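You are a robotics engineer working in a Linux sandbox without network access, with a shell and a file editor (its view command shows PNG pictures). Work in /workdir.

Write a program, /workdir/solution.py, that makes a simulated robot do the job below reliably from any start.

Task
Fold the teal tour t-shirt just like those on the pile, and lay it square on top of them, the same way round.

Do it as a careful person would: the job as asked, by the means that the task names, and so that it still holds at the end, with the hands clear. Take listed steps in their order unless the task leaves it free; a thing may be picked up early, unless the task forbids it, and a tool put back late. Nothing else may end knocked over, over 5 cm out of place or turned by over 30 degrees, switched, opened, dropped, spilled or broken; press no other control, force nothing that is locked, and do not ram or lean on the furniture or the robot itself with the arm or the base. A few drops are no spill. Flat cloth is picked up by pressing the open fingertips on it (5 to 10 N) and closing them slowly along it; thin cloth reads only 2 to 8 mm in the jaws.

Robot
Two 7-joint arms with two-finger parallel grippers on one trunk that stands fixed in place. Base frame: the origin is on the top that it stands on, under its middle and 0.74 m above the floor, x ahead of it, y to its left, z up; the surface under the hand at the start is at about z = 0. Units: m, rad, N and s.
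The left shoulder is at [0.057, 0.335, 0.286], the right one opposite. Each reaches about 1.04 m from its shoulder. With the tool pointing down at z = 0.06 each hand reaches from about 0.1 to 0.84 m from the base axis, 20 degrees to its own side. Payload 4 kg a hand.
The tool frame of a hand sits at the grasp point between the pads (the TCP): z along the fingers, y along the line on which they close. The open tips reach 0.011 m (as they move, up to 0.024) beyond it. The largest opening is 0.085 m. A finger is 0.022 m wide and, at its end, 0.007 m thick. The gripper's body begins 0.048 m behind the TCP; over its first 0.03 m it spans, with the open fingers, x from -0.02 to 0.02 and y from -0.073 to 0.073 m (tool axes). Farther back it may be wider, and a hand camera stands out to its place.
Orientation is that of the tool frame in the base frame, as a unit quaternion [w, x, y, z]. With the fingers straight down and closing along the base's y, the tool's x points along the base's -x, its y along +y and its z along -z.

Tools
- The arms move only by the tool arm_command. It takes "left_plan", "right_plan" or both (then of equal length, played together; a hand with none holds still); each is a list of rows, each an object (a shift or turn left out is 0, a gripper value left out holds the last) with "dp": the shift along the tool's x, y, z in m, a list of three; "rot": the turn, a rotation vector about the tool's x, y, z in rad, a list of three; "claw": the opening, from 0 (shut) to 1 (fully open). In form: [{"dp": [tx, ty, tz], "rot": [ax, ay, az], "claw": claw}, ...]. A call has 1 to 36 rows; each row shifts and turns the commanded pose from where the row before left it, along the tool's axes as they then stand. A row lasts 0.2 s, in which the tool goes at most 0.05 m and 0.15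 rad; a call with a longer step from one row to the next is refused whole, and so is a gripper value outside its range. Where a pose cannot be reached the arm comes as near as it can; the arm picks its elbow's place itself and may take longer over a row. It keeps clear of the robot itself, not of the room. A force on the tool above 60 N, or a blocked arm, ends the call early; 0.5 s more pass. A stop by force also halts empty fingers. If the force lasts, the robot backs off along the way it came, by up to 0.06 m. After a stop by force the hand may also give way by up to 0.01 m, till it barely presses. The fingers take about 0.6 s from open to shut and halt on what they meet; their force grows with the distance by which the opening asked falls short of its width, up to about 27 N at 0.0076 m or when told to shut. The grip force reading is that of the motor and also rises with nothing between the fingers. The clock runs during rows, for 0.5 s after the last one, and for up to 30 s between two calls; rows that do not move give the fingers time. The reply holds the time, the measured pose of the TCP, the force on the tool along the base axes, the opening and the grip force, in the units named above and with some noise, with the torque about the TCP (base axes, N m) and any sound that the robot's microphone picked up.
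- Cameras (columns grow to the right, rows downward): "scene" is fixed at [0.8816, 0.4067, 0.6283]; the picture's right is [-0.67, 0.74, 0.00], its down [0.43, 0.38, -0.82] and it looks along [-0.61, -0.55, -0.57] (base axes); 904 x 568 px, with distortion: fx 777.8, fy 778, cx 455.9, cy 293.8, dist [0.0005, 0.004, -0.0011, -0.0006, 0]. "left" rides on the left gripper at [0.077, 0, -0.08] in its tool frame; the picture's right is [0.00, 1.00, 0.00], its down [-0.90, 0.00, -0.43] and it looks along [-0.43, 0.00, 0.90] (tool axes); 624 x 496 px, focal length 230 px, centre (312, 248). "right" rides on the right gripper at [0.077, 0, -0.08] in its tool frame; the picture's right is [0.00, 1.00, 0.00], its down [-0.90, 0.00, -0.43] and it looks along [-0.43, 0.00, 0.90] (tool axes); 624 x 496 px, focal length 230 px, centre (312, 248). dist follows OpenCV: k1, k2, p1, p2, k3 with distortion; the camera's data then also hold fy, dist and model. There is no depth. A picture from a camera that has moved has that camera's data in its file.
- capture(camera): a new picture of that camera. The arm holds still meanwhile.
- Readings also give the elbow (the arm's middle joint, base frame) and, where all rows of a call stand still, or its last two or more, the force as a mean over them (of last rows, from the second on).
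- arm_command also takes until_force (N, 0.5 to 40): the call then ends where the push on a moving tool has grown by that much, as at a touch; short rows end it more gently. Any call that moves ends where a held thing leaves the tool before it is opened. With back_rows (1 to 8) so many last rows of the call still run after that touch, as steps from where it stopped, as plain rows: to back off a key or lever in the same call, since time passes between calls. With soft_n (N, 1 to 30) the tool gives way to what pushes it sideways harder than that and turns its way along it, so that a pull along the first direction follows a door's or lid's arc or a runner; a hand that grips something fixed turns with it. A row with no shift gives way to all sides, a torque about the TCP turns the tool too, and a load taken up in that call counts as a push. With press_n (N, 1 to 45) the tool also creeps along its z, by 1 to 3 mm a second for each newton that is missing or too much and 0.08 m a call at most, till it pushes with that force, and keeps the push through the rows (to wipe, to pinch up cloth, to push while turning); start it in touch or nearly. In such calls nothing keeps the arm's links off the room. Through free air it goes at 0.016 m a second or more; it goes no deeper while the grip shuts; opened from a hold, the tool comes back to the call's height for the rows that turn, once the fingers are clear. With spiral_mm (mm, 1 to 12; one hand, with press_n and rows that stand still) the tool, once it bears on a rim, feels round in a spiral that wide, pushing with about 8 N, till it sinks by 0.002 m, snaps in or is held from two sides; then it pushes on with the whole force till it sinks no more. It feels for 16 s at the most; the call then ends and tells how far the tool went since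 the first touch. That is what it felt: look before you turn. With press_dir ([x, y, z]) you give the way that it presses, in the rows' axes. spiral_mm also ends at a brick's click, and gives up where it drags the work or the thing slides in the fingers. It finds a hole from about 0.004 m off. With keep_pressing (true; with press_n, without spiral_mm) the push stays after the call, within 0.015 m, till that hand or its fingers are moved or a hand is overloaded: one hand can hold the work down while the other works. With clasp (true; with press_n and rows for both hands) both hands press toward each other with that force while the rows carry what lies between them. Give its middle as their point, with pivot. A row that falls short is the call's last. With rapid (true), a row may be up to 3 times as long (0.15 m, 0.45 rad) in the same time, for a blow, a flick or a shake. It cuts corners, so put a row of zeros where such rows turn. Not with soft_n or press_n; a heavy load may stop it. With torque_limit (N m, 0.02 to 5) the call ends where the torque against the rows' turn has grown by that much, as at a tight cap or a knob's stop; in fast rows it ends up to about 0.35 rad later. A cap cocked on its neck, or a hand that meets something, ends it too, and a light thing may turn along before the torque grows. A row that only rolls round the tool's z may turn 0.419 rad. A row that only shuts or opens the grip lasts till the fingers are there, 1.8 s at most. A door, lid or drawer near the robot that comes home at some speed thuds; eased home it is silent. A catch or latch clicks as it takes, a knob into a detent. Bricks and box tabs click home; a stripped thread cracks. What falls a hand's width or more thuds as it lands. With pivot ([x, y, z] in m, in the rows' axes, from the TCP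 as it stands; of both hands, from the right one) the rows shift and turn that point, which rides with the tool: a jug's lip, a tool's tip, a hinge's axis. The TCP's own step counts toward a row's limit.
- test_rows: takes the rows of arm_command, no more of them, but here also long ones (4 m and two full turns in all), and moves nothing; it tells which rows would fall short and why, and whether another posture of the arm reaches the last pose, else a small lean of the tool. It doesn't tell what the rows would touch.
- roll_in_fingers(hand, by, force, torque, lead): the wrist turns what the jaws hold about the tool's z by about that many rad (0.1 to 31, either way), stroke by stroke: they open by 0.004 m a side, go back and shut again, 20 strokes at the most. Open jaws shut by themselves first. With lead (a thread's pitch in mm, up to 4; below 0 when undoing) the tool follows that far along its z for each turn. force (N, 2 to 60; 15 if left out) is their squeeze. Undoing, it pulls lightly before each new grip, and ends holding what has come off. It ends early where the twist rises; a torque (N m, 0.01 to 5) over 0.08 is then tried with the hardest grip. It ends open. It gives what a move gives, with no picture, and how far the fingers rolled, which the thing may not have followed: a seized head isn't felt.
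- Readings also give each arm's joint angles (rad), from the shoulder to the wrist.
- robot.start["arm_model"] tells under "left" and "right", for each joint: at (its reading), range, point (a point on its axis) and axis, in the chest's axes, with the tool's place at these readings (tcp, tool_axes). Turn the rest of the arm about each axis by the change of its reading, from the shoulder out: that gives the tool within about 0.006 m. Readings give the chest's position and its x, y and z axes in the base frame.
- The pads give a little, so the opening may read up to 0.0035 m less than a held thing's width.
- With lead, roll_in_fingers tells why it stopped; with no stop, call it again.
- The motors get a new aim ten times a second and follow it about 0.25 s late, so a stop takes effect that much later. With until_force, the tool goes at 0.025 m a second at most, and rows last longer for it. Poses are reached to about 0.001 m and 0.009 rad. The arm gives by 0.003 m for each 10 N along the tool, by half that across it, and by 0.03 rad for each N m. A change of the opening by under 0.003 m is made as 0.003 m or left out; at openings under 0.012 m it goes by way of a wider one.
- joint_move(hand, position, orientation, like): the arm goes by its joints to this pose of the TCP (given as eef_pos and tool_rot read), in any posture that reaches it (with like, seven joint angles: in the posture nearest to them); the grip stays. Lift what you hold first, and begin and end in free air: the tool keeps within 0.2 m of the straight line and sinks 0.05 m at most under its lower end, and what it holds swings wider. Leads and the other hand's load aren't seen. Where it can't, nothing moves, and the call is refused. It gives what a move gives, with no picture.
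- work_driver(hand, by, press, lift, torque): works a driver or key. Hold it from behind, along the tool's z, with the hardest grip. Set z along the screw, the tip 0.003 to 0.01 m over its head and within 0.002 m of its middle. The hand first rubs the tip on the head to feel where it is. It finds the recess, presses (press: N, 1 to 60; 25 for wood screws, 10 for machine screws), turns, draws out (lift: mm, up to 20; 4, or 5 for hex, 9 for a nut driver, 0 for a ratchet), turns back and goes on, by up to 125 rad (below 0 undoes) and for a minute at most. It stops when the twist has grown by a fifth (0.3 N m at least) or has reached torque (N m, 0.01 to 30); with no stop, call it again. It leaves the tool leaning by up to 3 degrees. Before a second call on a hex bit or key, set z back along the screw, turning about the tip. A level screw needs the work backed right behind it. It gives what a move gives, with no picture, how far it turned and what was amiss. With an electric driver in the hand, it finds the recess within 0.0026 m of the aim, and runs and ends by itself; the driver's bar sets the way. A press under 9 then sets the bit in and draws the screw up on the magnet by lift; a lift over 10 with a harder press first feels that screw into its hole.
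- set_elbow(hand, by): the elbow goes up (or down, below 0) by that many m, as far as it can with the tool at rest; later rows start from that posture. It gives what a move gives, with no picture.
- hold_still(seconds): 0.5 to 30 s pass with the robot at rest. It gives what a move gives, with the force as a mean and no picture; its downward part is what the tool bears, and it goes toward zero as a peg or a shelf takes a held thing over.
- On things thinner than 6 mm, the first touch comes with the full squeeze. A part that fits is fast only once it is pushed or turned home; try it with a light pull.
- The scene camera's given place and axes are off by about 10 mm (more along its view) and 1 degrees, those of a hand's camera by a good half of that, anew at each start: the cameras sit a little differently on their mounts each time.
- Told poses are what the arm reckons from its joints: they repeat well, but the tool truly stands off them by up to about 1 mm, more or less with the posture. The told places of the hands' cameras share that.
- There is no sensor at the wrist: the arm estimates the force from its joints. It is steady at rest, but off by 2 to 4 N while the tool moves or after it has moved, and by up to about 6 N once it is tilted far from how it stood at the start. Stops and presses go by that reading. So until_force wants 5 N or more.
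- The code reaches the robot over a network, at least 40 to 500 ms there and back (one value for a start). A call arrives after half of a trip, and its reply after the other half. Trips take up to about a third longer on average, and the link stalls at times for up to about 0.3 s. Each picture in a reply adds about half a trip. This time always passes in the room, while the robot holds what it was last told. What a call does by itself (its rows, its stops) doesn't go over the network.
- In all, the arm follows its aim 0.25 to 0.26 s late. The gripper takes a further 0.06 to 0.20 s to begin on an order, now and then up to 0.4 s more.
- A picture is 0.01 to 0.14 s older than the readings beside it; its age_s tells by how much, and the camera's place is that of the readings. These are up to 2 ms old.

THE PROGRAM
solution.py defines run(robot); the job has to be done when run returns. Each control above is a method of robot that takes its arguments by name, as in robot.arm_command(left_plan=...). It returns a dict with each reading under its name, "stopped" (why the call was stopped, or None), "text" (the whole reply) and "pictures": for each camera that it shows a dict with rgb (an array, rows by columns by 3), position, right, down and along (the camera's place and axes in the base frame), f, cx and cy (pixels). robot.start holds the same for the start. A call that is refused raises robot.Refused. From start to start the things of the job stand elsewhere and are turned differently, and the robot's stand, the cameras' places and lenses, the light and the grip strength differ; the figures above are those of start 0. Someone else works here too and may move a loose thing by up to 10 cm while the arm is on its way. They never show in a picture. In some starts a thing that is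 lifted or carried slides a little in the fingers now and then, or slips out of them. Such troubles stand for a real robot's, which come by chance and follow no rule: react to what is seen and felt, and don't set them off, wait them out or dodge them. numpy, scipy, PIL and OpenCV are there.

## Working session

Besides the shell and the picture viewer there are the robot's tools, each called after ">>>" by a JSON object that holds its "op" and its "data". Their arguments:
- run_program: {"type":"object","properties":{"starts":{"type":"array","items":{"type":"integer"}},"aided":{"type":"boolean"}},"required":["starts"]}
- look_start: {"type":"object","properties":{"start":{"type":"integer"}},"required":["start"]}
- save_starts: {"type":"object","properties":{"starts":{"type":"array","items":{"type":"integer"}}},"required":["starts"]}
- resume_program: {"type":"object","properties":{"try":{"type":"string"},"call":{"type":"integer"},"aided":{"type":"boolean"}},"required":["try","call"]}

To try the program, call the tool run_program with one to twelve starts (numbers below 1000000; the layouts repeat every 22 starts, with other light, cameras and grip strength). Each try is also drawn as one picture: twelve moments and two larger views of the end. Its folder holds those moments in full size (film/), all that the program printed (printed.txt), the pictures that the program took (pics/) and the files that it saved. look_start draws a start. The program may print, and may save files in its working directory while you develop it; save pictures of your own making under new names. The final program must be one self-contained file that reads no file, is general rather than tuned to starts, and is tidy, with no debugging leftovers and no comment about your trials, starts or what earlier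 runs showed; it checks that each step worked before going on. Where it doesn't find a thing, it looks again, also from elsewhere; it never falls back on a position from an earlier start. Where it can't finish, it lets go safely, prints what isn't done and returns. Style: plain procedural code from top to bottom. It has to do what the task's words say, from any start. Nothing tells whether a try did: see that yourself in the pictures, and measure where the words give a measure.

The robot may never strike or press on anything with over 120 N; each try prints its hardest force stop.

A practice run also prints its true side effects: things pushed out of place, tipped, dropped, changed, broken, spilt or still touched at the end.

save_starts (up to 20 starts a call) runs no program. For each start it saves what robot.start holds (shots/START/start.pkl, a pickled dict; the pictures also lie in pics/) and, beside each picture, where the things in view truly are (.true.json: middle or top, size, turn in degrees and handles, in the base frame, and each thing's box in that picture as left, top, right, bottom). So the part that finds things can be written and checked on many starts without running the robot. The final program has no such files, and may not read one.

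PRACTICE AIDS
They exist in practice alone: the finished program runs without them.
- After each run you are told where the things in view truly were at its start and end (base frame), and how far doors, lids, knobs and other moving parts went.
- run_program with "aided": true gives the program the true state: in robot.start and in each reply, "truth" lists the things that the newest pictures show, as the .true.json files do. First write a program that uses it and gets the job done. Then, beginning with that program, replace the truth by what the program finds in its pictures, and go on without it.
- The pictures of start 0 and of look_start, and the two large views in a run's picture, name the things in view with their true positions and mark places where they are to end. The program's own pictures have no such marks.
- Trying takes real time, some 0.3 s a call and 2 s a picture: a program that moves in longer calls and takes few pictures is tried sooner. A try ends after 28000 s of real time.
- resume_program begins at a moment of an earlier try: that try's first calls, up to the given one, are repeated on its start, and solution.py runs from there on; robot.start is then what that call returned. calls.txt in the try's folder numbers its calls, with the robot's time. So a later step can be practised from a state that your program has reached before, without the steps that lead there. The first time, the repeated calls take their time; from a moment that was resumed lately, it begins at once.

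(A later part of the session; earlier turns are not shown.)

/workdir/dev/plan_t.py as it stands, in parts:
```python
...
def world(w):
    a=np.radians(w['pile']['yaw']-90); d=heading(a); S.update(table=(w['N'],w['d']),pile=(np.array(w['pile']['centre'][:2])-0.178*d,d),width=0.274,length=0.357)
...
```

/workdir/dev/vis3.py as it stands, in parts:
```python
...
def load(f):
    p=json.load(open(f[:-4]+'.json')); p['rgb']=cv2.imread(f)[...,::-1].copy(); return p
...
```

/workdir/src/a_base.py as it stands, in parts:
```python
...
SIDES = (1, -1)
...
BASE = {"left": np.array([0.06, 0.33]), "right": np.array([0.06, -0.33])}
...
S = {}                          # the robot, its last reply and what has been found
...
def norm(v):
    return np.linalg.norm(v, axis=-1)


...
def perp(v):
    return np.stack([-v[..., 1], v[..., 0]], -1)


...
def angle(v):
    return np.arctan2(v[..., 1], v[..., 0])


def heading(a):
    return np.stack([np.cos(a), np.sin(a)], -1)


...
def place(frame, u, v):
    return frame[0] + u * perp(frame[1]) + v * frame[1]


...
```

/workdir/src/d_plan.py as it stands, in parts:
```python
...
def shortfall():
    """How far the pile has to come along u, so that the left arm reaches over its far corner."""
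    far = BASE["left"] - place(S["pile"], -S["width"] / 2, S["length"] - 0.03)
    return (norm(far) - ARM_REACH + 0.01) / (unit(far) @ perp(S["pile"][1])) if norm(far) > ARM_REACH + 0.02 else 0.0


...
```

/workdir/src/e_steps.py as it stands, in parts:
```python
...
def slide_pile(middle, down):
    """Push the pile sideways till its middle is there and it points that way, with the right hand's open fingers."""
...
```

>>> {"op": "run_program", "data": {"starts": [21,43,329,4,26,7,29,15,37,17,39,20], "aided": true}}

```text
start 21: the program ran to its end; ended at 113 s after 42 calls; force stops 0; side effects: none; picture: runs/022_start21/film.png
truly, at the start (base frame, m): teal tour t-shirt middle [0.622, -0.396, 0.041], its own corners (two of the hem, then the upper outer ends) [[0.484, -0.358, 0.002], [0.621, -0.377, 0.001], [0.539, -0.476, 0.003], [0.549, -0.32, 0.001]], the middle of its top edge [0.762, -0.399, 0.009], 13% lying open; folded tour t-shirt middle [0.536, -0.707, 0.049], turned 94.0 degrees; folded tour t-shirt middle [0.527, -0.709, 0.029], turned 95.0 degrees; folded tour t-shirt middle [0.521, -0.712, 0.009], turned 93.0 degrees
truly, at the end (base frame, m): teal tour t-shirt middle [0.596, -0.461, 0.029], its own corners (two of the hem, then the upper outer ends) [[0.444, -0.447, 0.002], [0.596, -0.463, 0.001], [0.516, -0.563, 0.007], [0.53, -0.223, 0.005]], the middle of its top edge [0.743, -0.417, 0.01], 21% lying open

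start 43: the program ran to its end; ended at 117 s after 42 calls; force stops 0; side effects: none; picture: runs/022_start43/film.png
truly, at the start (base frame, m): teal tour t-shirt middle [0.622, -0.396, 0.041], its own corners (two of the hem, then the upper outer ends) [[0.484, -0.358, 0.002], [0.621, -0.377, 0.001], [0.539, -0.476, 0.003], [0.549, -0.32, 0.001]], the middle of its top edge [0.762, -0.399, 0.009], 13% lying open; folded tour t-shirt middle [0.536, -0.707, 0.049], turned 94.0 degrees; folded tour t-shirt middle [0.527, -0.709, 0.029], turned 95.0 degrees; folded tour t-shirt middle [0.521, -0.712, 0.009], turned 93.0 degrees
truly, at the end (base frame, m): teal tour t-shirt middle [0.597, -0.456, 0.03], its own corners (two of the hem, then the upper outer ends) [[0.444, -0.456, 0.002], [0.598, -0.458, 0.002], [0.529, -0.564, 0.01], [0.496, -0.228, 0.006]], the middle of its top edge [0.742, -0.392, 0.005], 22% lying open

start 329: the program ran to its end; ended at 125 s after 42 calls; force stops 0; side effects: none; picture: runs/022_start329/film.png
truly, at the start (base frame, m): teal tour t-shirt middle [0.622, -0.396, 0.041], its own corners (two of the hem, then the upper outer ends) [[0.484, -0.358, 0.002], [0.621, -0.378, 0.001], [0.539, -0.476, 0.003], [0.549, -0.32, 0.001]], the middle of its top edge [0.762, -0.399, 0.009], 13% lying open; folded tour t-shirt middle [0.536, -0.708, 0.049], turned 94.0 degrees; folded tour t-shirt middle [0.527, -0.709, 0.029], turned 95.0 degrees; folded tour t-shirt middle [0.521, -0.712, 0.009], turned 93.0 degrees
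truly, at the end (base frame, m): teal tour t-shirt middle [0.595, -0.455, 0.029], its own corners (two of the hem, then the upper outer ends) [[0.441, -0.456, 0.002], [0.595, -0.459, 0.002], [0.527, -0.565, 0.01], [0.485, -0.229, 0.005]], the middle of its top edge [0.739, -0.382, 0.005], 23% lying open

start 4: the program ran to its end; ended at 103 s after 42 calls; force stops 0; side effects: none; picture: runs/022_start4/film.png
truly, at the start (base frame, m): teal tour t-shirt middle [0.571, 0.041, 0.041], its own corners (two of the hem, then the upper outer ends) [[0.437, -0.006, 0.002], [0.56, 0.056, 0.001], [0.549, -0.072, 0.003], [0.468, 0.062, 0.001]], the middle of its top edge [0.688, 0.119, 0.009], 13% lying open; folded tour t-shirt middle [0.787, -0.262, 0.049], turned 144.0 degrees; folded tour t-shirt middle [0.78, -0.268, 0.029], turned 145.0 degrees; folded tour t-shirt middle [0.784, -0.278, 0.009], turned 142.0 degrees
truly, at the end (base frame, m): teal tour t-shirt middle [0.571, 0.041, 0.041], its own corners (two of the hem, then the upper outer ends) [[0.437, -0.006, 0.002], [0.56, 0.056, 0.001], [0.549, -0.072, 0.003], [0.468, 0.062, 0.001]], the middle of its top edge [0.688, 0.119, 0.009], 13% lying open

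start 26: the program ran to its end; ended at 98 s after 42 calls; force stops 0; side effects: none; picture: runs/022_start26/film.png
truly, at the start (base frame, m): teal tour t-shirt middle [0.571, 0.041, 0.041], its own corners (two of the hem, then the upper outer ends) [[0.437, -0.006, 0.002], [0.56, 0.056, 0.001], [0.549, -0.072, 0.003], [0.468, 0.062, 0.001]], the middle of its top edge [0.688, 0.119, 0.009], 13% lying open; folded tour t-shirt middle [0.787, -0.262, 0.049], turned 144.0 degrees; folded tour t-shirt middle [0.78, -0.268, 0.029], turned 145.0 degrees; folded tour t-shirt middle [0.784, -0.278, 0.009], turned 142.0 degrees
truly, at the end (base frame, m): teal tour t-shirt middle [0.571, 0.041, 0.041], its own corners (two of the hem, then the upper outer ends) [[0.437, -0.006, 0.002], [0.56, 0.056, 0.001], [0.549, -0.072, 0.003], [0.468, 0.062, 0.001]], the middle of its top edge [0.688, 0.119, 0.009], 13% lying open

start 7: the program ran to its end; ended at 99 s after 42 calls; force stops 0; side effects: none; picture: runs/022_start7/film.png
truly, at the start (base frame, m): teal tour t-shirt middle [0.511, -0.109, 0.041], its own corners (two of the hem, then the upper outer ends) [[0.402, -0.201, 0.002], [0.496, -0.099, 0.001], [0.531, -0.223, 0.003], [0.408, -0.126, 0.001]], the middle of its top edge [0.594, 0.005, 0.009], 13% lying open; folded tour t-shirt middle [0.687, -0.375, 0.049], turned 118.0 degrees; folded tour t-shirt middle [0.679, -0.375, 0.029], turned 119.0 degrees; folded tour t-shirt middle [0.68, -0.385, 0.009], turned 116.0 degrees
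truly, at the end (base frame, m): teal tour t-shirt middle [0.531, -0.162, 0.03], its own corners (two of the hem, then the upper outer ends) [[0.39, -0.241, 0.002], [0.517, -0.162, 0.001], [0.556, -0.288, 0.003], [0.407, -0.128, 0.001]], the middle of its top edge [0.608, -0.014, 0.004], 17% lying open

start 29: the program ran to its end; ended at 108 s after 42 calls; force stops 0; side effects: none; picture: runs/022_start29/film.png
truly, at the start (base frame, m): teal tour t-shirt middle [0.511, -0.109, 0.041], its own corners (two of the hem, then the upper outer ends) [[0.402, -0.201, 0.002], [0.496, -0.099, 0.001], [0.531, -0.223, 0.003], [0.408, -0.126, 0.001]], the middle of its top edge [0.594, 0.005, 0.009], 13% lying open; folded tour t-shirt middle [0.687, -0.375, 0.049], turned 118.0 degrees; folded tour t-shirt middle [0.679, -0.375, 0.029], turned 119.0 degrees; folded tour t-shirt middle [0.68, -0.385, 0.009], turned 116.0 degrees
truly, at the end (base frame, m): teal tour t-shirt middle [0.533, -0.162, 0.031], its own corners (two of the hem, then the upper outer ends) [[0.395, -0.245, 0.002], [0.52, -0.164, 0.002], [0.559, -0.286, 0.004], [0.407, -0.128, 0.001]], the middle of its top edge [0.607, -0.013, 0.004], 17% lying open

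start 15: the program ran to its end; ended at 127 s after 42 calls; force stops 0; side effects: none; picture: runs/022_start15/film.png
truly, at the start (base frame, m): teal tour t-shirt middle [0.519, -0.311, 0.041], its own corners (two of the hem, then the upper outer ends) [[0.395, -0.382, 0.002], [0.505, -0.298, 0.001], [0.518, -0.426, 0.003], [0.414, -0.309, 0.001]], the middle of its top edge [0.62, -0.214, 0.009], 13% lying open; folded tour t-shirt middle [0.638, -0.58, 0.049], turned 143.0 degrees; folded tour t-shirt middle [0.633, -0.587, 0.029], turned 144.0 degrees; folded tour t-shirt middle [0.635, -0.597, 0.009], turned 141.0 degrees
truly, at the end (base frame, m): teal tour t-shirt middle [0.501, -0.323, 0.033], its own corners (two of the hem, then the upper outer ends) [[0.445, -0.484, 0.002], [0.486, -0.335, 0.001], [0.545, -0.443, 0.013], [0.361, -0.3, 0.001]], the middle of its top edge [0.565, -0.166, 0.01], 18% lying open

start 37: the program ran to its end; ended at 114 s after 42 calls; force stops 0; side effects: none; picture: runs/022_start37/film.png
truly, at the start (base frame, m): teal tour t-shirt middle [0.519, -0.311, 0.041], its own corners (two of the hem, then the upper outer ends) [[0.395, -0.382, 0.002], [0.505, -0.298, 0.001], [0.518, -0.426, 0.003], [0.414, -0.309, 0.001]], the middle of its top edge [0.62, -0.214, 0.009], 13% lying open; folded tour t-shirt middle [0.638, -0.58, 0.049], turned 143.0 degrees; folded tour t-shirt middle [0.633, -0.587, 0.029], turned 144.0 degrees; folded tour t-shirt middle [0.635, -0.597, 0.009], turned 141.0 degrees
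truly, at the end (base frame, m): teal tour t-shirt middle [0.481, -0.299, 0.033], its own corners (two of the hem, then the upper outer ends) [[0.337, -0.382, 0.002], [0.467, -0.332, 0.001], [0.538, -0.45, 0.009], [0.361, -0.266, 0.001]], the middle of its top edge [0.576, -0.174, 0.01], 17% lying open

start 17: the program ran to its end; ended at 112 s after 43 calls; force stops 0; side effects: none; picture: runs/022_start17/film.png
truly, at the start (base frame, m): teal tour t-shirt middle [0.5, -0.163, 0.041], its own corners (two of the hem, then the upper outer ends) [[0.367, -0.215, 0.002], [0.489, -0.148, 0.001], [0.482, -0.277, 0.003], [0.396, -0.145, 0.001]], the middle of its top edge [0.614, -0.082, 0.009], 13% lying open; folded tour t-shirt middle [0.679, -0.409, 0.049], turned 131.0 degrees; folded tour t-shirt middle [0.666, -0.41, 0.029], turned 132.0 degrees; folded tour t-shirt middle [0.664, -0.416, 0.009], turned 130.0 degrees
truly, at the end (base frame, m): teal tour t-shirt middle [0.526, -0.202, 0.03], its own corners (two of the hem, then the upper outer ends) [[0.355, -0.21, 0.002], [0.514, -0.19, 0.001], [0.516, -0.32, 0.001], [0.395, -0.142, 0.001]], the middle of its top edge [0.644, -0.099, 0.009], 17% lying open

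start 39: the program ran to its end; ended at 118 s after 42 calls; force stops 0; side effects: none; picture: runs/022_start39/film.png
truly, at the start (base frame, m): teal tour t-shirt middle [0.5, -0.163, 0.041], its own corners (two of the hem, then the upper outer ends) [[0.367, -0.215, 0.002], [0.489, -0.148, 0.001], [0.482, -0.277, 0.003], [0.396, -0.145, 0.001]], the middle of its top edge [0.614, -0.082, 0.009], 13% lying open; folded tour t-shirt middle [0.679, -0.409, 0.049], turned 131.0 degrees; folded tour t-shirt middle [0.666, -0.41, 0.029], turned 132.0 degrees; folded tour t-shirt middle [0.664, -0.416, 0.009], turned 130.0 degrees
truly, at the end (base frame, m): teal tour t-shirt middle [0.526, -0.208, 0.03], its own corners (two of the hem, then the upper outer ends) [[0.355, -0.224, 0.003], [0.512, -0.198, 0.002], [0.525, -0.325, 0.001], [0.396, -0.149, 0.001]], the middle of its top edge [0.634, -0.095, 0.01], 17% lying open

start 20: the program ran to its end; ended at 101 s after 42 calls; force stops 0; side effects: none; picture: runs/022_start20/film.png
truly, at the start (base frame, m): teal tour t-shirt middle [0.522, -0.247, 0.041], its own corners (two of the hem, then the upper outer ends) [[0.419, -0.345, 0.002], [0.506, -0.238, 0.001], [0.549, -0.359, 0.003], [0.42, -0.27, 0.001]], the middle of its top edge [0.597, -0.128, 0.009], 13% lying open
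truly, at the end (base frame, m): teal tour t-shirt middle [0.553, -0.296, 0.03], its own corners (two of the hem, then the upper outer ends) [[0.373, -0.299, 0.002], [0.538, -0.287, 0.001], [0.545, -0.403, 0.001], [0.402, -0.204, 0.001]], the middle of its top edge [0.688, -0.217, 0.009], 19% lying open
```

```bash
cd /workdir; for d in runs/022_*; do echo $d; grep "== slide\|LAYERS" $d/log.txt | sed 's/, 0\.0[024]9\]/]/g' | cut -c1-120; grep "slide_pile" $d/log.txt | sed 's/.*| r//' | tr '\n' ';' | cut -c1-420; echo; done
```

```text
runs/022_start15
== slide [([0.638, -0.58], 143.0)]
  LAYERS [([0.542, -0.495], 140.0)]
== slide [([0.542, -0.495], 140.0)]
  LAYERS [([0.628, -0.564], 141.0)]
 [0.819, -0.705, 0.173] F[-1, 2, 1] g0.0852; [0.819, -0.706, 0.173] F[-1, 1, 1] g0.0852; [0.821, -0.706, 0.004] F[-3, 2, 0] g0.0852; [0.671, -0.581, 0.002] F[2, -3, 8] g0.0868; [0.692, -0.593, 0.156] F[0, 0, -1] g0.0852; [0.434, -0.473, 0.45] F[0, 1, -1] g0.0852; [0.402, -0.37, 0.166] F[-1, 0, 1] g0.0852; [0.404, -0.369, -0.003] F[-1, 1, 6] g0.0855; [0.513, -0.48, -0.005] F[-6, 4, 4] g0.0852; [0.493, -0.463, 0.166] F

runs/022_start17
== slide [([0.679, -0.409], 131.0)]
  LAYERS [([0.646, -0.353], 131.0)]
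== slide [([0.646, -0.353], 131.0)]
  LAYERS [([0.681, -0.404], 129.0)]
 [0.814, -0.552, 0.183] F[1, 1, 1] g0.0851; [0.814, -0.552, 0.183] F[0, 0, 1] g0.0851; [0.816, -0.552, 0.006] F[0, 0, 1] g0.0851; [0.752, -0.462, 0.001] F[1, -2, 4] g0.0851; [0.773, -0.482, 0.175] F[0, 2, 3] g0.0851; [0.53, -0.359, 0.45] F[1, 0, 0] g0.0851; [0.529, -0.212, 0.173] F[0, 1, 1] g0.0851; [0.531, -0.212, 0.005] F[-1, -1, 19] g0.0865; [0.581, -0.283, -0.004] F[-4, 7, 21] g0.0860; [0.561, -0.272, 0.107] F[1,

runs/022_start20
== slide [([0.781, -0.448], 129.0)]
  LAYERS [([0.691, -0.298], 125.0)]
== slide [([0.691, -0.298], 125.0)]
  LAYERS [([0.793, -0.425], 138.0)]
 [0.929, -0.618, 0.189] F[-3, 0, 1] g0.0852; [0.929, -0.618, 0.188] F[-3, 0, 0] g0.0852; [0.929, -0.618, 0.018] F[0, -1, 0] g0.0852; [0.786, -0.422, 0.013] F[6, -8, 11] g0.0860; [0.801, -0.435, 0.161] F[0, -1, -1] g0.0852; [0.564, -0.318, 0.45] F[-1, -1, 0] g0.0852; [0.591, -0.146, 0.165] F[1, -1, 2] g0.0852; [0.59, -0.146, 0.002] F[-2, 0, 13] g0.0860; [0.688, -0.319, -0.006] F[-4, 5, 10] g0.0848; [0.668, -0.306, 0.1

runs/022_start21
== slide [([0.536, -0.707], 94.0)]
  LAYERS [([0.523, -0.418], 93.0)]
== slide [([0.523, -0.418], 93.0)]
  LAYERS [([0.487, -0.701], 77.0)]
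 [0.556, -0.892, 0.178] F[-1, 0, 0] g0.0851; [0.556, -0.893, 0.177] F[0, -1, 1] g0.0851; [0.556, -0.892, 0.004] F[1, -1, -1] g0.0851; [0.544, -0.557, 0.005] F[0, -10, 14] g0.0882; [0.545, -0.576, 0.16] F[1, -1, 1] g0.0851; [0.404, -0.386, 0.45] F[0, -1, 1] g0.0851; [0.519, -0.235, 0.17] F[0, 0, 0] g0.0851; [0.524, -0.234, 0.004] F[3, -1, 14] g0.0863; [0.53, -0.548, -0.002] F[-1, 7, 15] g0.0844; [0.525, -0.527, 0.163]

runs/022_start26
== slide [([0.787, -0.262], 144.0)]
  LAYERS [([0.755, -0.227], 143.0)]
== slide [([0.755, -0.227], 143.0)]
  LAYERS [([0.776, -0.248], 144.0)]
 [0.974, -0.388, 0.191] F[0, -1, -1] g0.0853; [0.974, -0.387, 0.19] F[0, -1, -1] g0.0853; [0.975, -0.387, 0.018] F[0, 2, 0] g0.0853; [0.895, -0.315, 0.014] F[3, -5, 2] g0.0853; [0.948, -0.346, 0.184] F[0, 0, -1] g0.0853; [0.654, -0.258, 0.45] F[0, 0, 0] g0.0853; [0.613, -0.11, 0.168] F[0, 0, 0] g0.0853; [0.613, -0.109, -0.004] F[-2, 1, 1] g0.0853; [0.665, -0.164, -0.004] F[-3, 3, 0] g0.0853; [0.64, -0.146, 0.168] F[0

runs/022_start29
== slide [([0.687, -0.375], 118.0)]
  LAYERS [([0.663, -0.305], 117.0)]
== slide [([0.663, -0.305], 117.0)]
  LAYERS [([0.707, -0.365], 124.0)]
 [0.779, -0.531, 0.177] F[-1, 0, 0] g0.0852; [0.778, -0.531, 0.177] F[-1, 0, 0] g0.0852; [0.782, -0.531, 0.005] F[1, 1, 1] g0.0852; [0.739, -0.431, 0.0] F[1, -1, 2] g0.0852; [0.754, -0.454, 0.172] F[0, 0, -1] g0.0852; [0.543, -0.312, 0.45] F[0, 2, 0] g0.0852; [0.583, -0.138, 0.169] F[-1, -1, 0] g0.0852; [0.584, -0.14, 0.0] F[0, -1, 8] g0.0856; [0.618, -0.23, -0.004] F[-2, 4, 10] g0.0852; [0.604, -0.213, 0.165] F[-1, 

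runs/022_start329
== slide [([0.536, -0.708], 94.0)]
  LAYERS [([0.515, -0.421], 95.0)]
== slide [([0.515, -0.421], 95.0)]
  LAYERS [([0.489, -0.7], 77.0)]
 [0.559, -0.894, 0.179] F[1, -2, -1] g0.0852; [0.559, -0.894, 0.18] F[1, 0, 0] g0.0852; [0.558, -0.895, 0.003] F[0, 0, 1] g0.0852; [0.545, -0.561, 0.007] F[3, -10, 17] g0.0879; [0.545, -0.574, 0.161] F[-1, -2, 0] g0.0852; [0.402, -0.385, 0.45] F[0, 0, 0] g0.0852; [0.503, -0.235, 0.173] F[1, 1, 1] g0.0852; [0.508, -0.236, 0.004] F[3, -1, 18] g0.0867; [0.529, -0.547, -0.003] F[3, 8, 14] g0.0837; [0.525, -0.524, 0.166] 

runs/022_start37
== slide [([0.638, -0.58], 143.0)]
  LAYERS [([0.541, -0.499], 141.0)]
== slide [([0.541, -0.499], 141.0)]
  LAYERS [([0.623, -0.57], 141.0)]
 [0.816, -0.703, 0.178] F[1, -2, -1] g0.0852; [0.816, -0.703, 0.179] F[0, -1, -1] g0.0852; [0.815, -0.703, 0.002] F[-1, -1, 0] g0.0852; [0.671, -0.582, 0.002] F[6, -5, 5] g0.0864; [0.691, -0.592, 0.164] F[1, -1, 0] g0.0852; [0.435, -0.473, 0.45] F[1, -2, -1] g0.0852; [0.396, -0.377, 0.172] F[1, -2, 0] g0.0852; [0.396, -0.378, -0.003] F[2, -2, 3] g0.0852; [0.513, -0.479, -0.004] F[-4, 2, -1] g0.0852; [0.49, -0.462, 0.

runs/022_start39
== slide [([0.679, -0.409], 131.0)]
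  LAYERS [([0.645, -0.353], 131.0)]
== slide [([0.645, -0.353], 131.0)]
  LAYERS [([0.685, -0.406], 131.0)]
 [0.815, -0.553, 0.182] F[0, 2, 2] g0.0851; [0.815, -0.552, 0.181] F[0, 2, 2] g0.0851; [0.815, -0.553, 0.006] F[0, 0, 1] g0.0851; [0.75, -0.463, -0.0] F[0, 0, 2] g0.0851; [0.773, -0.484, 0.174] F[0, 1, 0] g0.0851; [0.529, -0.36, 0.45] F[0, 0, 1] g0.0851; [0.526, -0.211, 0.171] F[-1, 1, -1] g0.0851; [0.528, -0.212, 0.005] F[-2, 0, 19] g0.0866; [0.578, -0.284, -0.004] F[-3, 6, 16] g0.0881; [0.558, -0.273, 0.164] F[-1, 

runs/022_start4
== slide [([0.787, -0.262], 144.0)]
  LAYERS [([0.756, -0.226], 143.0)]
== slide [([0.756, -0.226], 143.0)]
  LAYERS [([0.777, -0.247], 145.0)]
 [0.971, -0.387, 0.192] F[0, -1, 3] g0.0851; [0.971, -0.387, 0.192] F[-1, -2, 3] g0.0851; [0.972, -0.387, 0.018] F[0, -2, 1] g0.0851; [0.894, -0.316, 0.013] F[3, -3, 4] g0.0851; [0.948, -0.348, 0.186] F[-1, -1, 2] g0.0851; [0.655, -0.259, 0.45] F[-1, -1, 2] g0.0851; [0.613, -0.11, 0.17] F[0, -1, 1] g0.0851; [0.612, -0.11, -0.004] F[0, -1, 2] g0.0851; [0.663, -0.166, -0.004] F[-1, 0, 2] g0.0851; [0.64, -0.147, 0.171] 

runs/022_start43
== slide [([0.536, -0.707], 94.0)]
  LAYERS [([0.522, -0.421], 94.0)]
== slide [([0.522, -0.421], 94.0)]
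  LAYERS [([0.495, -0.703], 78.0)]
 [0.556, -0.893, 0.179] F[0, 0, 1] g0.0852; [0.556, -0.893, 0.178] F[0, 0, 1] g0.0852; [0.557, -0.893, 0.002] F[1, 0, 0] g0.0852; [0.543, -0.56, 0.007] F[1, -10, 14] g0.0881; [0.544, -0.577, 0.162] F[0, -1, 0] g0.0852; [0.402, -0.386, 0.45] F[0, 0, -2] g0.0852; [0.513, -0.237, 0.172] F[0, 0, 2] g0.0852; [0.517, -0.236, 0.003] F[3, 1, 17] g0.0864; [0.529, -0.548, -0.001] F[2, 9, 16] g0.0852; [0.524, -0.527, 0.165] F[1

runs/022_start7
== slide [([0.687, -0.375], 118.0)]
  LAYERS [([0.663, -0.304], 117.0)]
== slide [([0.663, -0.304], 117.0)]
  LAYERS [([0.705, -0.364], 125.0)]
 [0.779, -0.533, 0.174] F[0, 3, 1] g0.0851; [0.779, -0.533, 0.174] F[0, 3, 1] g0.0851; [0.78, -0.533, 0.005] F[-1, 2, -1] g0.0851; [0.737, -0.431, 0.0] F[1, -3, 1] g0.0851; [0.754, -0.456, 0.169] F[0, 2, 0] g0.0851; [0.541, -0.312, 0.45] F[2, 1, -1] g0.0851; [0.581, -0.137, 0.166] F[0, -1, -2] g0.0851; [0.583, -0.136, 0.001] F[-4, 2, 10] g0.0857; [0.617, -0.23, -0.004] F[-4, 8, 8] g0.0851; [0.602, -0.212, 0.16] F[0, 
```

```bash
cd /workdir; ls runs/022_start21/pics | head -40 | tr '\n' ' '; ls runs/022_start21/film | tr '\n' ' '; for d in runs/01[789]_* runs/02[01]_*; do if grep -q "== slide" $d/log.txt 2>/dev/null; then echo $d; grep "== slide\|LAYERS" $d/log.txt | sed 's/, 0\.0[024]9\]/]/g' | cut -c1-120 | tr '\n' ' '; echo; grep "slide_pile" $d/log.txt | grep " /" | sed 's/.*| r//' | tr '\n' ';' | cut -c1-520; echo; fi; done
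```

```text
000_left.json 000_left.png 000_right.json 000_right.png 000_scene.json 000_scene.png 004_left.json 004_left.png 005_right.json 005_right.png 010_left.json 010_left.png 011_right.json 011_right.png 015_left.json 015_left.png 016_right.json 016_right.png 020_left.json 020_left.png 021_right.json 021_right.png 024_left.json 024_left.png 025_right.json 025_right.png 029_right.json 029_right.png 039_right.json 039_right.png 042_right.json 042_right.png 052_right.json 052_right.png 00_0s.png 01_16s.png 02_25s.png 03_41s.png 04_47s.png 05_60s.png 06_69s.png 07_78s.png 08_85s.png 09_102s.png 10_110s.png 11_113s.png runs/017_start15
== slide [([0.638, -0.58], 143.0)]   LAYERS [([0.566, -0.509], 136.0)] == slide [([0.566, -0.509], 136.0)]   LAYERS [([0.639, -0.581], 135.0)] 
 [0.807, -0.705, 0.004] F[-2, 0, 0] g0.0852; [0.676, -0.609, 0.003] F[5, -5, 7] g0.0855; [0.696, -0.624, 0.159] F[-3, 2, -1] g0.0852; [0.428, -0.389, -0.003] F[-1, 1, 3] g0.0852; [0.534, -0.486, -0.004] F[-2, 3, 1] g0.0852; [0.513, -0.466, 0.168] F[-2, 0, -2] g0.0852;

runs/017_start17
== slide [([0.679, -0.409], 131.0)]   LAYERS [([0.657, -0.37], 127.0)] == slide [([0.657, -0.37], 127.0)]   LAYERS [([0.685, -0.406], 126.0)] 
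 [0.803, -0.548, 0.005] F[1, 0, 2] g0.0851; [0.751, -0.489, 0.002] F[0, 2, 2] g0.0851; [0.77, -0.512, 0.178] F[-1, 2, 1] g0.0851; [0.549, -0.228, 0.001] F[0, 0, 13] g0.0857; [0.596, -0.289, -0.003] F[-4, 6, 10] g0.0860; [0.581, -0.274, 0.169] F[1, 1, 3] g0.0851;

runs/017_start20
== slide [([0.781, -0.448], 129.0)]   LAYERS [([0.706, -0.315], 120.0)] == slide [([0.706, -0.315], 120.0)]   LAYERS [([0.797, -0.452], 126.0)] 
 [0.917, -0.614, 0.018] F[-1, -1, 1] g0.0852; [0.783, -0.452, 0.013] F[5, -8, 10] g0.0860; [0.796, -0.465, 0.165] F[0, -1, -1] g0.0852; [0.615, -0.164, 0.001] F[0, -1, 6] g0.0852; [0.717, -0.334, -0.005] F[-4, 4, 5] g0.0869; [0.702, -0.315, 0.167] F[0, 0, 0] g0.0852;

runs/017_start21
== slide [([0.536, -0.707], 94.0)]   LAYERS [([0.521, -0.442], 89.0)] == slide [([0.521, -0.442], 89.0)]   LAYERS [([0.499, -0.72], 84.0)] 
 [0.549, -0.884, 0.003] F[0, -2, -2] g0.0851; [0.524, -0.582, 0.005] F[2, -9, 11] g0.0882; [0.524, -0.601, 0.163] F[3, -1, 0] g0.0851; [0.525, -0.286, 0.0] F[1, 0, 6] g0.0855; [0.516, -0.57, -0.003] F[1, 5, 6] g0.0859; [0.516, -0.544, 0.168] F[0, 0, 0] g0.0851;

runs/017_start7
== slide [([0.687, -0.375], 118.0)]   LAYERS [([0.673, -0.327], 113.0)] == slide [([0.673, -0.327], 113.0)]   LAYERS [([0.701, -0.374], 117.0)] 
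 [0.77, -0.533, 0.006] F[0, 1, 1] g0.0851; [0.73, -0.461, 0.0] F[2, -5, 2] g0.0851; [0.743, -0.486, 0.17] F[-1, 1, 0] g0.0851; [0.597, -0.162, 0.001] F[-3, 1, 7] g0.0857; [0.632, -0.237, -0.003] F[-4, 8, 6] g0.0857; [0.62, -0.22, 0.163] F[1, 4, -3] g0.0851;

runs/018_start103
== slide [([0.638, -0.58], 143.0)]   LAYERS [([0.542, -0.494], 142.0)] 
 [0.819, -0.706, 0.007] F[-1, -1, 0] g0.0851; [0.671, -0.58, 0.005] F[6, -6, 9] g0.0855; [0.692, -0.592, 0.166] F[0, -2, -1] g0.0851;

runs/018_start108
== slide [([0.781, -0.448], 129.0)]   LAYERS [([0.696, -0.3], 125.0)] 
 [0.927, -0.618, 0.022] F[-1, 1, 0] g0.0851; [0.785, -0.421, 0.016] F[4, -5, 9] g0.0858; [0.799, -0.436, 0.17] F[0, 1, 0] g0.0851;

runs/018_start92
== slide [([0.787, -0.262], 144.0)]   LAYERS [([0.757, -0.23], 144.0)] 
 [0.969, -0.387, 0.021] F[0, 2, -1] g0.0853; [0.893, -0.32, 0.019] F[1, -3, 4] g0.0853; [0.946, -0.348, 0.192] F[0, 2, -1] g0.0853;

runs/018_start95
== slide [([0.688, -0.375], 118.0)]   LAYERS [([0.659, -0.31], 120.0)] 
 [0.78, -0.533, 0.008] F[-3, -1, 1] g0.0853; [0.738, -0.434, 0.008] F[-1, -5, 6] g0.0856; [0.753, -0.453, 0.175] F[-4, -2, 0] g0.0853;

runs/019_start103
== slide [([0.638, -0.58], 143.0)]   LAYERS [([0.541, -0.493], 142.0)] == slide [([0.541, -0.493], 142.0)] 
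 [0.821, -0.706, 0.008] F[0, -1, 1] g0.0851; [0.67, -0.579, 0.005] F[6, -5, 7] g0.0855; [0.693, -0.59, 0.167] F[1, -1, -1] g0.0851; [0.399, -0.374, 0.0] F[-1, -1, 0] g0.0851; [0.518, -0.478, 0.004] F[-7, 4, 11] g0.0866; [0.497, -0.463, 0.035] F[0, 0, 1] g0.0851;

runs/020_start125
== slide [([0.645, -0.579], 144.0)]   LAYERS [([0.543, -0.494], 144.0)] == slide [([0.543, -0.494], 144.0)]   LAYERS [([0.633, -0.568], 144.0)] 
 [0.827, -0.703, 0.006] F[2, 1, -1] g0.0853; [0.674, -0.58, 0.005] F[6, -4, 4] g0.0857; [0.699, -0.592, 0.164] F[1, 0, 0] g0.0853; [0.399, -0.384, 0.0] F[2, 1, 1] g0.0853; [0.52, -0.482, 0.004] F[-4, 4, 8] g0.0867; [0.497, -0.468, 0.169] F[2, 0, 0] g0.0853;

runs/020_start130
== slide [([0.781, -0.448], 129.0)]   LAYERS [([0.697, -0.299], 125.0)] == slide [([0.697, -0.302], 127.0)]   LAYERS [([0.773, -0.433], 128.0)] 
 [0.927, -0.618, 0.023] F[-1, 1, -1] g0.0852; [0.786, -0.421, 0.015] F[5, -5, 8] g0.0856; [0.801, -0.435, 0.162] F[1, 0, -2] g0.0852; [0.598, -0.145, -0.0] F[0, 0, -1] g0.0852; [0.69, -0.317, 0.006] F[-5, 9, 9] g0.0868; [0.67, -0.306, 0.039] F[1, 0, -2] g0.0852; [0.669, -0.3, 0.175] F[0, 0, -2] g0.0852;

runs/021_start136
== slide [([0.79, -0.262], 144.0)]   LAYERS [([0.757, -0.23], 145.0)] == slide [([0.757, -0.23], 145.0)]   LAYERS [([0.776, -0.247], 146.0)] 
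 [0.977, -0.384, 0.022] F[-1, 1, 3] g0.0852; [0.898, -0.315, 0.019] F[2, -4, 5] g0.0852; [0.954, -0.345, 0.191] F[-1, 3, 0] g0.0852; [0.608, -0.119, 0.0] F[0, 0, 0] g0.0852; [0.663, -0.165, -0.0] F[-3, 2, -2] g0.0852; [0.638, -0.149, 0.177] F[-2, -1, 1] g0.0852;

runs/021_start139
== slide [([0.697, -0.378], 119.0)]   LAYERS [([0.663, -0.308], 122.0)] == slide [([0.663, -0.307], 122.0), ([0.65, -0.311], 122.0), ([0.652, -0.324], 118.0)]   LAYERS [([0.696, -0.367], 121.0)] 
 [0.796, -0.534, 0.01] F[-1, 1, 1] g0.0851; [0.748, -0.427, 0.009] F[-2, -4, 5] g0.0856; [0.762, -0.45, 0.173] F[-1, -1, -2] g0.0851; [0.25, -0.66, 0.45] F[-1, 1, 0] g0.0851; [0.57, -0.147, 0.0] F[-2, 1, 0] g0.0851; [0.623, -0.236, 0.003] F[-6, 5, 4] g0.0860; [0.61, -0.217, 0.169] F[-1, 1, -2] g0.0849;

runs/021_start149
== slide [([0.679, -0.409], 131.0)]   LAYERS [([0.644, -0.357], 133.0)] == slide [([0.644, -0.357], 133.0), ([0.636, -0.364], 134.0), ([0.635, -0.371], 131.0)]   LAYERS [([0.672, -0.397], 131.0)] 
 [0.816, -0.551, 0.01] F[0, 3, 2] g0.0853; [0.753, -0.462, 0.008] F[4, -2, 4] g0.0853; [0.773, -0.482, 0.174] F[1, 2, 1] g0.0853; [0.25, -0.66, 0.451] F[1, 1, 0] g0.0853; [0.522, -0.216, -0.0] F[-1, 2, -1] g0.0853; [0.578, -0.283, 0.003] F[-3, 6, 5] g0.0861; [0.558, -0.266, 0.172] F[-1, 1, 0] g0.0853;

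runs/021_start329
== slide [([0.536, -0.708], 94.0)]   LAYERS [([0.516, -0.422, 0.05], 98.0)] 
 [0.558, -0.894, 0.007] F[0, -2, -2] g0.0852; [0.543, -0.559, 0.008] F[3, -9, 12] g0.0879; [0.546, -0.575, 0.167] F[3, -2, 2] g0.0852;
```

View /workdir/runs/022_start21/film.png

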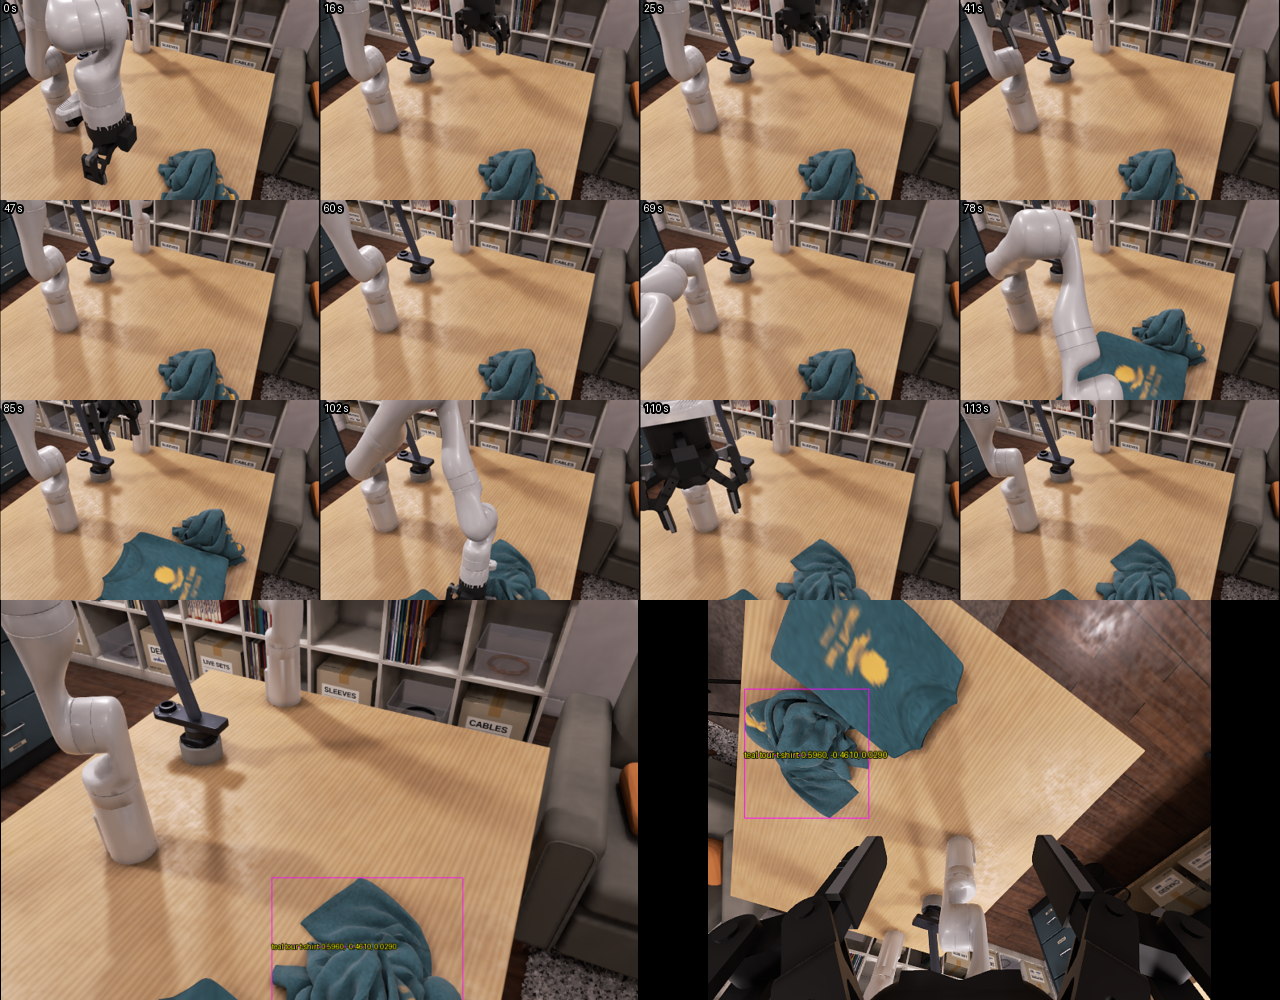

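```bash
cd /workdir; python - <<'EOF'
import cv2,glob,numpy as np,re
T=[]
for d in ['022_start21','022_start43','022_start329','022_start20']:
    fs=sorted(glob.glob('runs/%s/pics/*_right.png'%d)); T.append(np.vstack([cv2.imread(f)[:380,80:560] for f in (fs[-4],fs[-3],fs[-1])]))
cv2.imwrite('pics/t0.png',np.hstack(T))
EOF
grep -n "slide" -A2 runs/021_start329/log.txt | cut -c1-220 | head -30
```

```text
441:== slide [([0.536, -0.708, 0.049], 94.0)]
442:232 travel<slide_pile r w4916 t 773.5  | l [0.25, 0.66, 0.45] F[0, 0, 0] g0.0852 | r [0.557, -0.892, 0.184] F[2, 0, 0] g0.0852
443-     Q [-1.02, 0.19, 0.04, 1.11, -0.01, 1.84, -0.16] [-0.93, 1.25, -0.08, 0.04, -0.11, 1.7, -0.59]
444:233 travel<slide_pile l w4917 t 774.8  | l [0.25, 0.66, 0.45] F[0, 0, 0] g0.0852 | r [0.557, -0.892, 0.184] F[2, 0, 0] g0.0852
445-     Q [-1.02, 0.19, 0.04, 1.11, -0.01, 1.84, -0.16] [-0.93, 1.25, -0.08, 0.04, -0.11, 1.7, -0.59]
446:234 slide_pile<stack /9 w4919 t 777.9  | l [0.25, 0.66, 0.45] F[0, 0, 0] g0.0852 | r [0.558, -0.894, 0.007] F[0, -2, -2] g0.0852
447-     Q [-1.02, 0.19, 0.04, 1.11, -0.01, 1.84, -0.16] [-0.88, 1.26, 0.22, 0.57, -0.43, 1.2, -0.42]
448-   PILE [0.515, -0.42, 0.05] 98.0
449:235 slide_pile<stack /25 w4928 t 783.8  | l [0.25, 0.66, 0.45] F[1, 0, 0] g0.0852 | r [0.543, -0.559, 0.008] F[3, -9, 12] g0.0879
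450-     Q [-1.02, 0.19, 0.04, 1.11, -0.01, 1.84, -0.16] [-0.48, 0.97, 0.18, 1.28, -0.39, 1.13, -0.6]
451-   ERR [0.0, 0.012]
--
453:236 slide_pile<stack /7 w4931 t 786.9  | l [0.25, 0.66, 0.45] F[1, 1, 0] g0.0852 | r [0.546, -0.575, 0.167] F[3, -2, 2] g0.0852
454-     Q [-1.02, 0.19, 0.04, 1.11, -0.01, 1.84, -0.16] [-0.51, 0.83, 0.2, 1.02, -0.35, 1.55, -0.68]
455-   ERR [0.0, 0.011]
```

View /workdir/pics/t0.png

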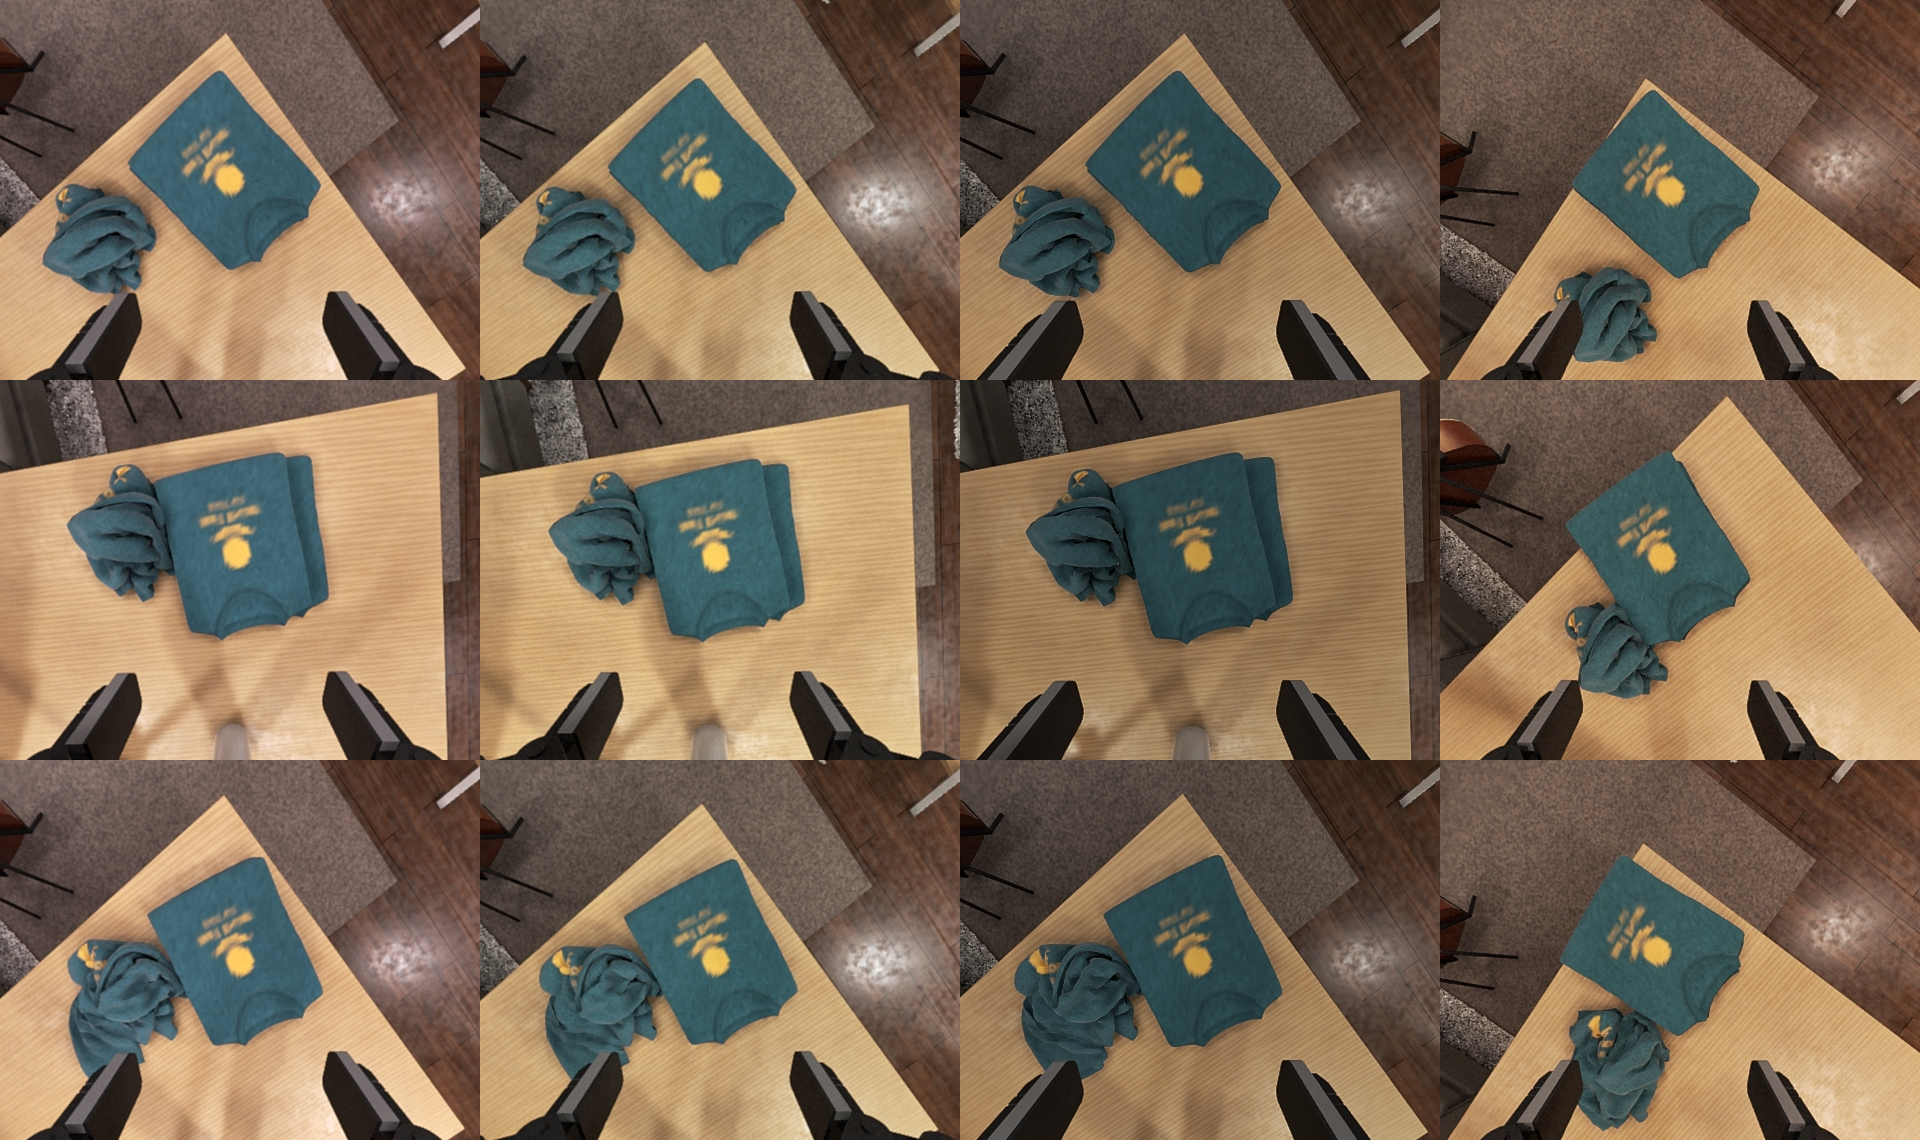

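```bash
cd /workdir; cat > dev/sl.py <<'EOF'
import sys,os,pickle
exec(''.join(open('/workdir/src/%s.py'%n).read() for n in('a_base','b_move','c_see','d_plan','e_steps')))
W=pickle.load(open('/workdir/dev/world.pkl','rb'))
def travel(g): pass
def parked(h): return None
def move(legs,step=0,**k):
    if len(legs)>=8:
        for l in legs[:-1]:
            p,R,o=l['right']; short=0.057-np.sqrt(0.057**2-(o/2-0.0063)**2); e=p-short*R[:,2]
            print('   r %.2f lean way %.2f side %.2f  tips'%(norm(p[:2]-BASE['right']),R[:2,2]@way,R[:2,2]@perp(way)),[round(float((e+s*(o/2+0.003)*R[:,1])[2]-0.011*abs(R[2,0])),4) for s in SIDES],'ahead %.3f'%((o+0.006)*R[:2,1]@way))
for i in (4,7,15,17,20,21):
    w=W[i]; d=heading(np.radians(w['pile']['yaw']-90)); S.update(pile=(np.array(w['pile']['centre'][:2])-0.175*d,d),width=0.273,length=0.357,top=0.055); home=(place(S['pile'],0,S['length']/2),d)
    print(i,round(shortfall(),3)); way=perp(d); slide_pile(place(S["pile"], shortfall(), S["length"] / 2), heading(angle(S["pile"][1]) + 0.08))
    if 'B' in os.environ: print(' back'); way=-way; slide_pile(*home)
EOF
python dev/sl.py
```

```text
4 0.037
   r 0.86 lean way -0.29 side -0.39  tips [0.0052, 0.0388] ahead -0.011
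   r 0.86 lean way -0.28 side -0.39  tips [0.0052, 0.0383] ahead -0.012
   r 0.85 lean way -0.27 side -0.38  tips [0.0052, 0.0377] ahead -0.012
   r 0.85 lean way -0.26 side -0.38  tips [0.0051, 0.037] ahead -0.013
   r 0.85 lean way -0.25 side -0.37  tips [0.0051, 0.0365] ahead -0.013
   r 0.84 lean way -0.24 side -0.37  tips [0.0051, 0.0359] ahead -0.014
   r 0.84 lean way -0.23 side -0.36  tips [0.0051, 0.0353] ahead -0.014
   r 0.83 lean way -0.22 side -0.36  tips [0.0051, 0.0348] ahead -0.015
7 0.083
   r 0.73 lean way 0.11 side -0.21  tips [0.0051, 0.0241] ahead 0.002
   r 0.72 lean way 0.12 side -0.19  tips [0.0051, 0.0228] ahead 0.001
   r 0.72 lean way 0.14 side -0.18  tips [0.0051, 0.0214] ahead 0.000
   r 0.71 lean way 0.15 side -0.16  tips [0.0051, 0.0204] ahead -0.001
   r 0.71 lean way 0.17 side -0.15  tips [0.005, 0.019] ahead -0.002
   r 0.70 lean way 0.18 side -0.13  tips [0.005, 0.0176] ahead -0.003
   r 0.69 lean way 0.19 side -0.12  tips [0.005, 0.0165] ahead -0.004
   r 0.69 lean way 0.21 side -0.10  tips [0.005, 0.0151] ahead -0.005
15 0.131
   r 0.78 lean way -0.22 side -0.11  tips [0.005, 0.0145] ahead -0.002
   r 0.77 lean way -0.17 side -0.10  tips [0.005, 0.0135] ahead -0.002
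   r 0.75 lean way -0.12 side -0.09  tips [0.005, 0.0126] ahead -0.003
   r 0.73 lean way -0.06 side -0.07  tips [0.005, 0.0115] ahead -0.004
   r 0.71 lean way -0.01 side -0.06  tips [0.005, 0.0105] ahead -0.004
   r 0.69 lean way 0.04 side -0.05  tips [0.005, 0.0095] ahead -0.005
   r 0.68 lean way 0.09 side -0.03  tips [0.005, 0.0086] ahead -0.006
   r 0.66 lean way 0.14 side -0.02  tips [0.005, 0.0076] ahead -0.007
17 0.069
   r 0.75 lean way -0.03 side -0.22  tips [0.0051, 0.0253] ahead -0.001
   r 0.75 lean way -0.01 side -0.21  tips [0.0051, 0.0243] ahead -0.001
   r 0.74 lean way 0.01 side -0.20  tips [0.0051, 0.0233] ahead -0.002
   r 0.73 lean way 0.03 side -0.19  tips [0.0051, 0.022] ahead -0.003
   r 0.72 lean way 0.05 side -0.17  tips [0.0051, 0.021] ahead -0.003
   r 0.72 lean way 0.07 side -0.16  tips [0.0051, 0.0199] ahead -0.004
   r 0.71 lean way 0.08 side -0.15  tips [0.005, 0.0189] ahead -0.005
   r 0.70 lean way 0.10 side -0.13  tips [0.005, 0.0178] ahead -0.006
20 0.178
   r 0.86 lean way -0.29 side -0.39  tips [0.0052, 0.0391] ahead -0.011
   r 0.84 lean way -0.23 side -0.37  tips [0.0052, 0.0374] ahead -0.009
   r 0.82 lean way -0.17 side -0.34  tips [0.0051, 0.0355] ahead -0.008
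   r 0.80 lean way -0.12 side -0.32  tips [0.0051, 0.0332] ahead -0.007
   r 0.78 lean way -0.07 side -0.29  tips [0.0051, 0.031] ahead -0.006
   r 0.76 lean way -0.02 side -0.26  tips [0.0051, 0.0284] ahead -0.006
   r 0.75 lean way 0.03 side -0.22  tips [0.0051, 0.0257] ahead -0.006
   r 0.73 lean way 0.08 side -0.19  tips [0.0051, 0.0227] ahead -0.006
21 0.315
   r 0.73 lean way 0.06 side -0.19  tips [0.0051, 0.0226] ahead 0.001
   r 0.69 lean way 0.15 side -0.13  tips [0.005, 0.0168] ahead 0.001
   r 0.66 lean way 0.23 side -0.06  tips [0.005, 0.0108] ahead -0.001
   r 0.63 lean way 0.29 side 0.01  tips [0.0052, 0.005] ahead -0.003
   r 0.60 lean way 0.29 side 0.02  tips [0.0052, 0.005] ahead -0.004
   r 0.58 lean way 0.29 side 0.02  tips [0.0053, 0.005] ahead -0.005
   r 0.55 lean way 0.29 side 0.02  tips [0.0052, 0.005] ahead -0.006
   r 0.53 lean way 0.29 side 0.03  tips [0.0052, 0.005] ahead -0.007
```

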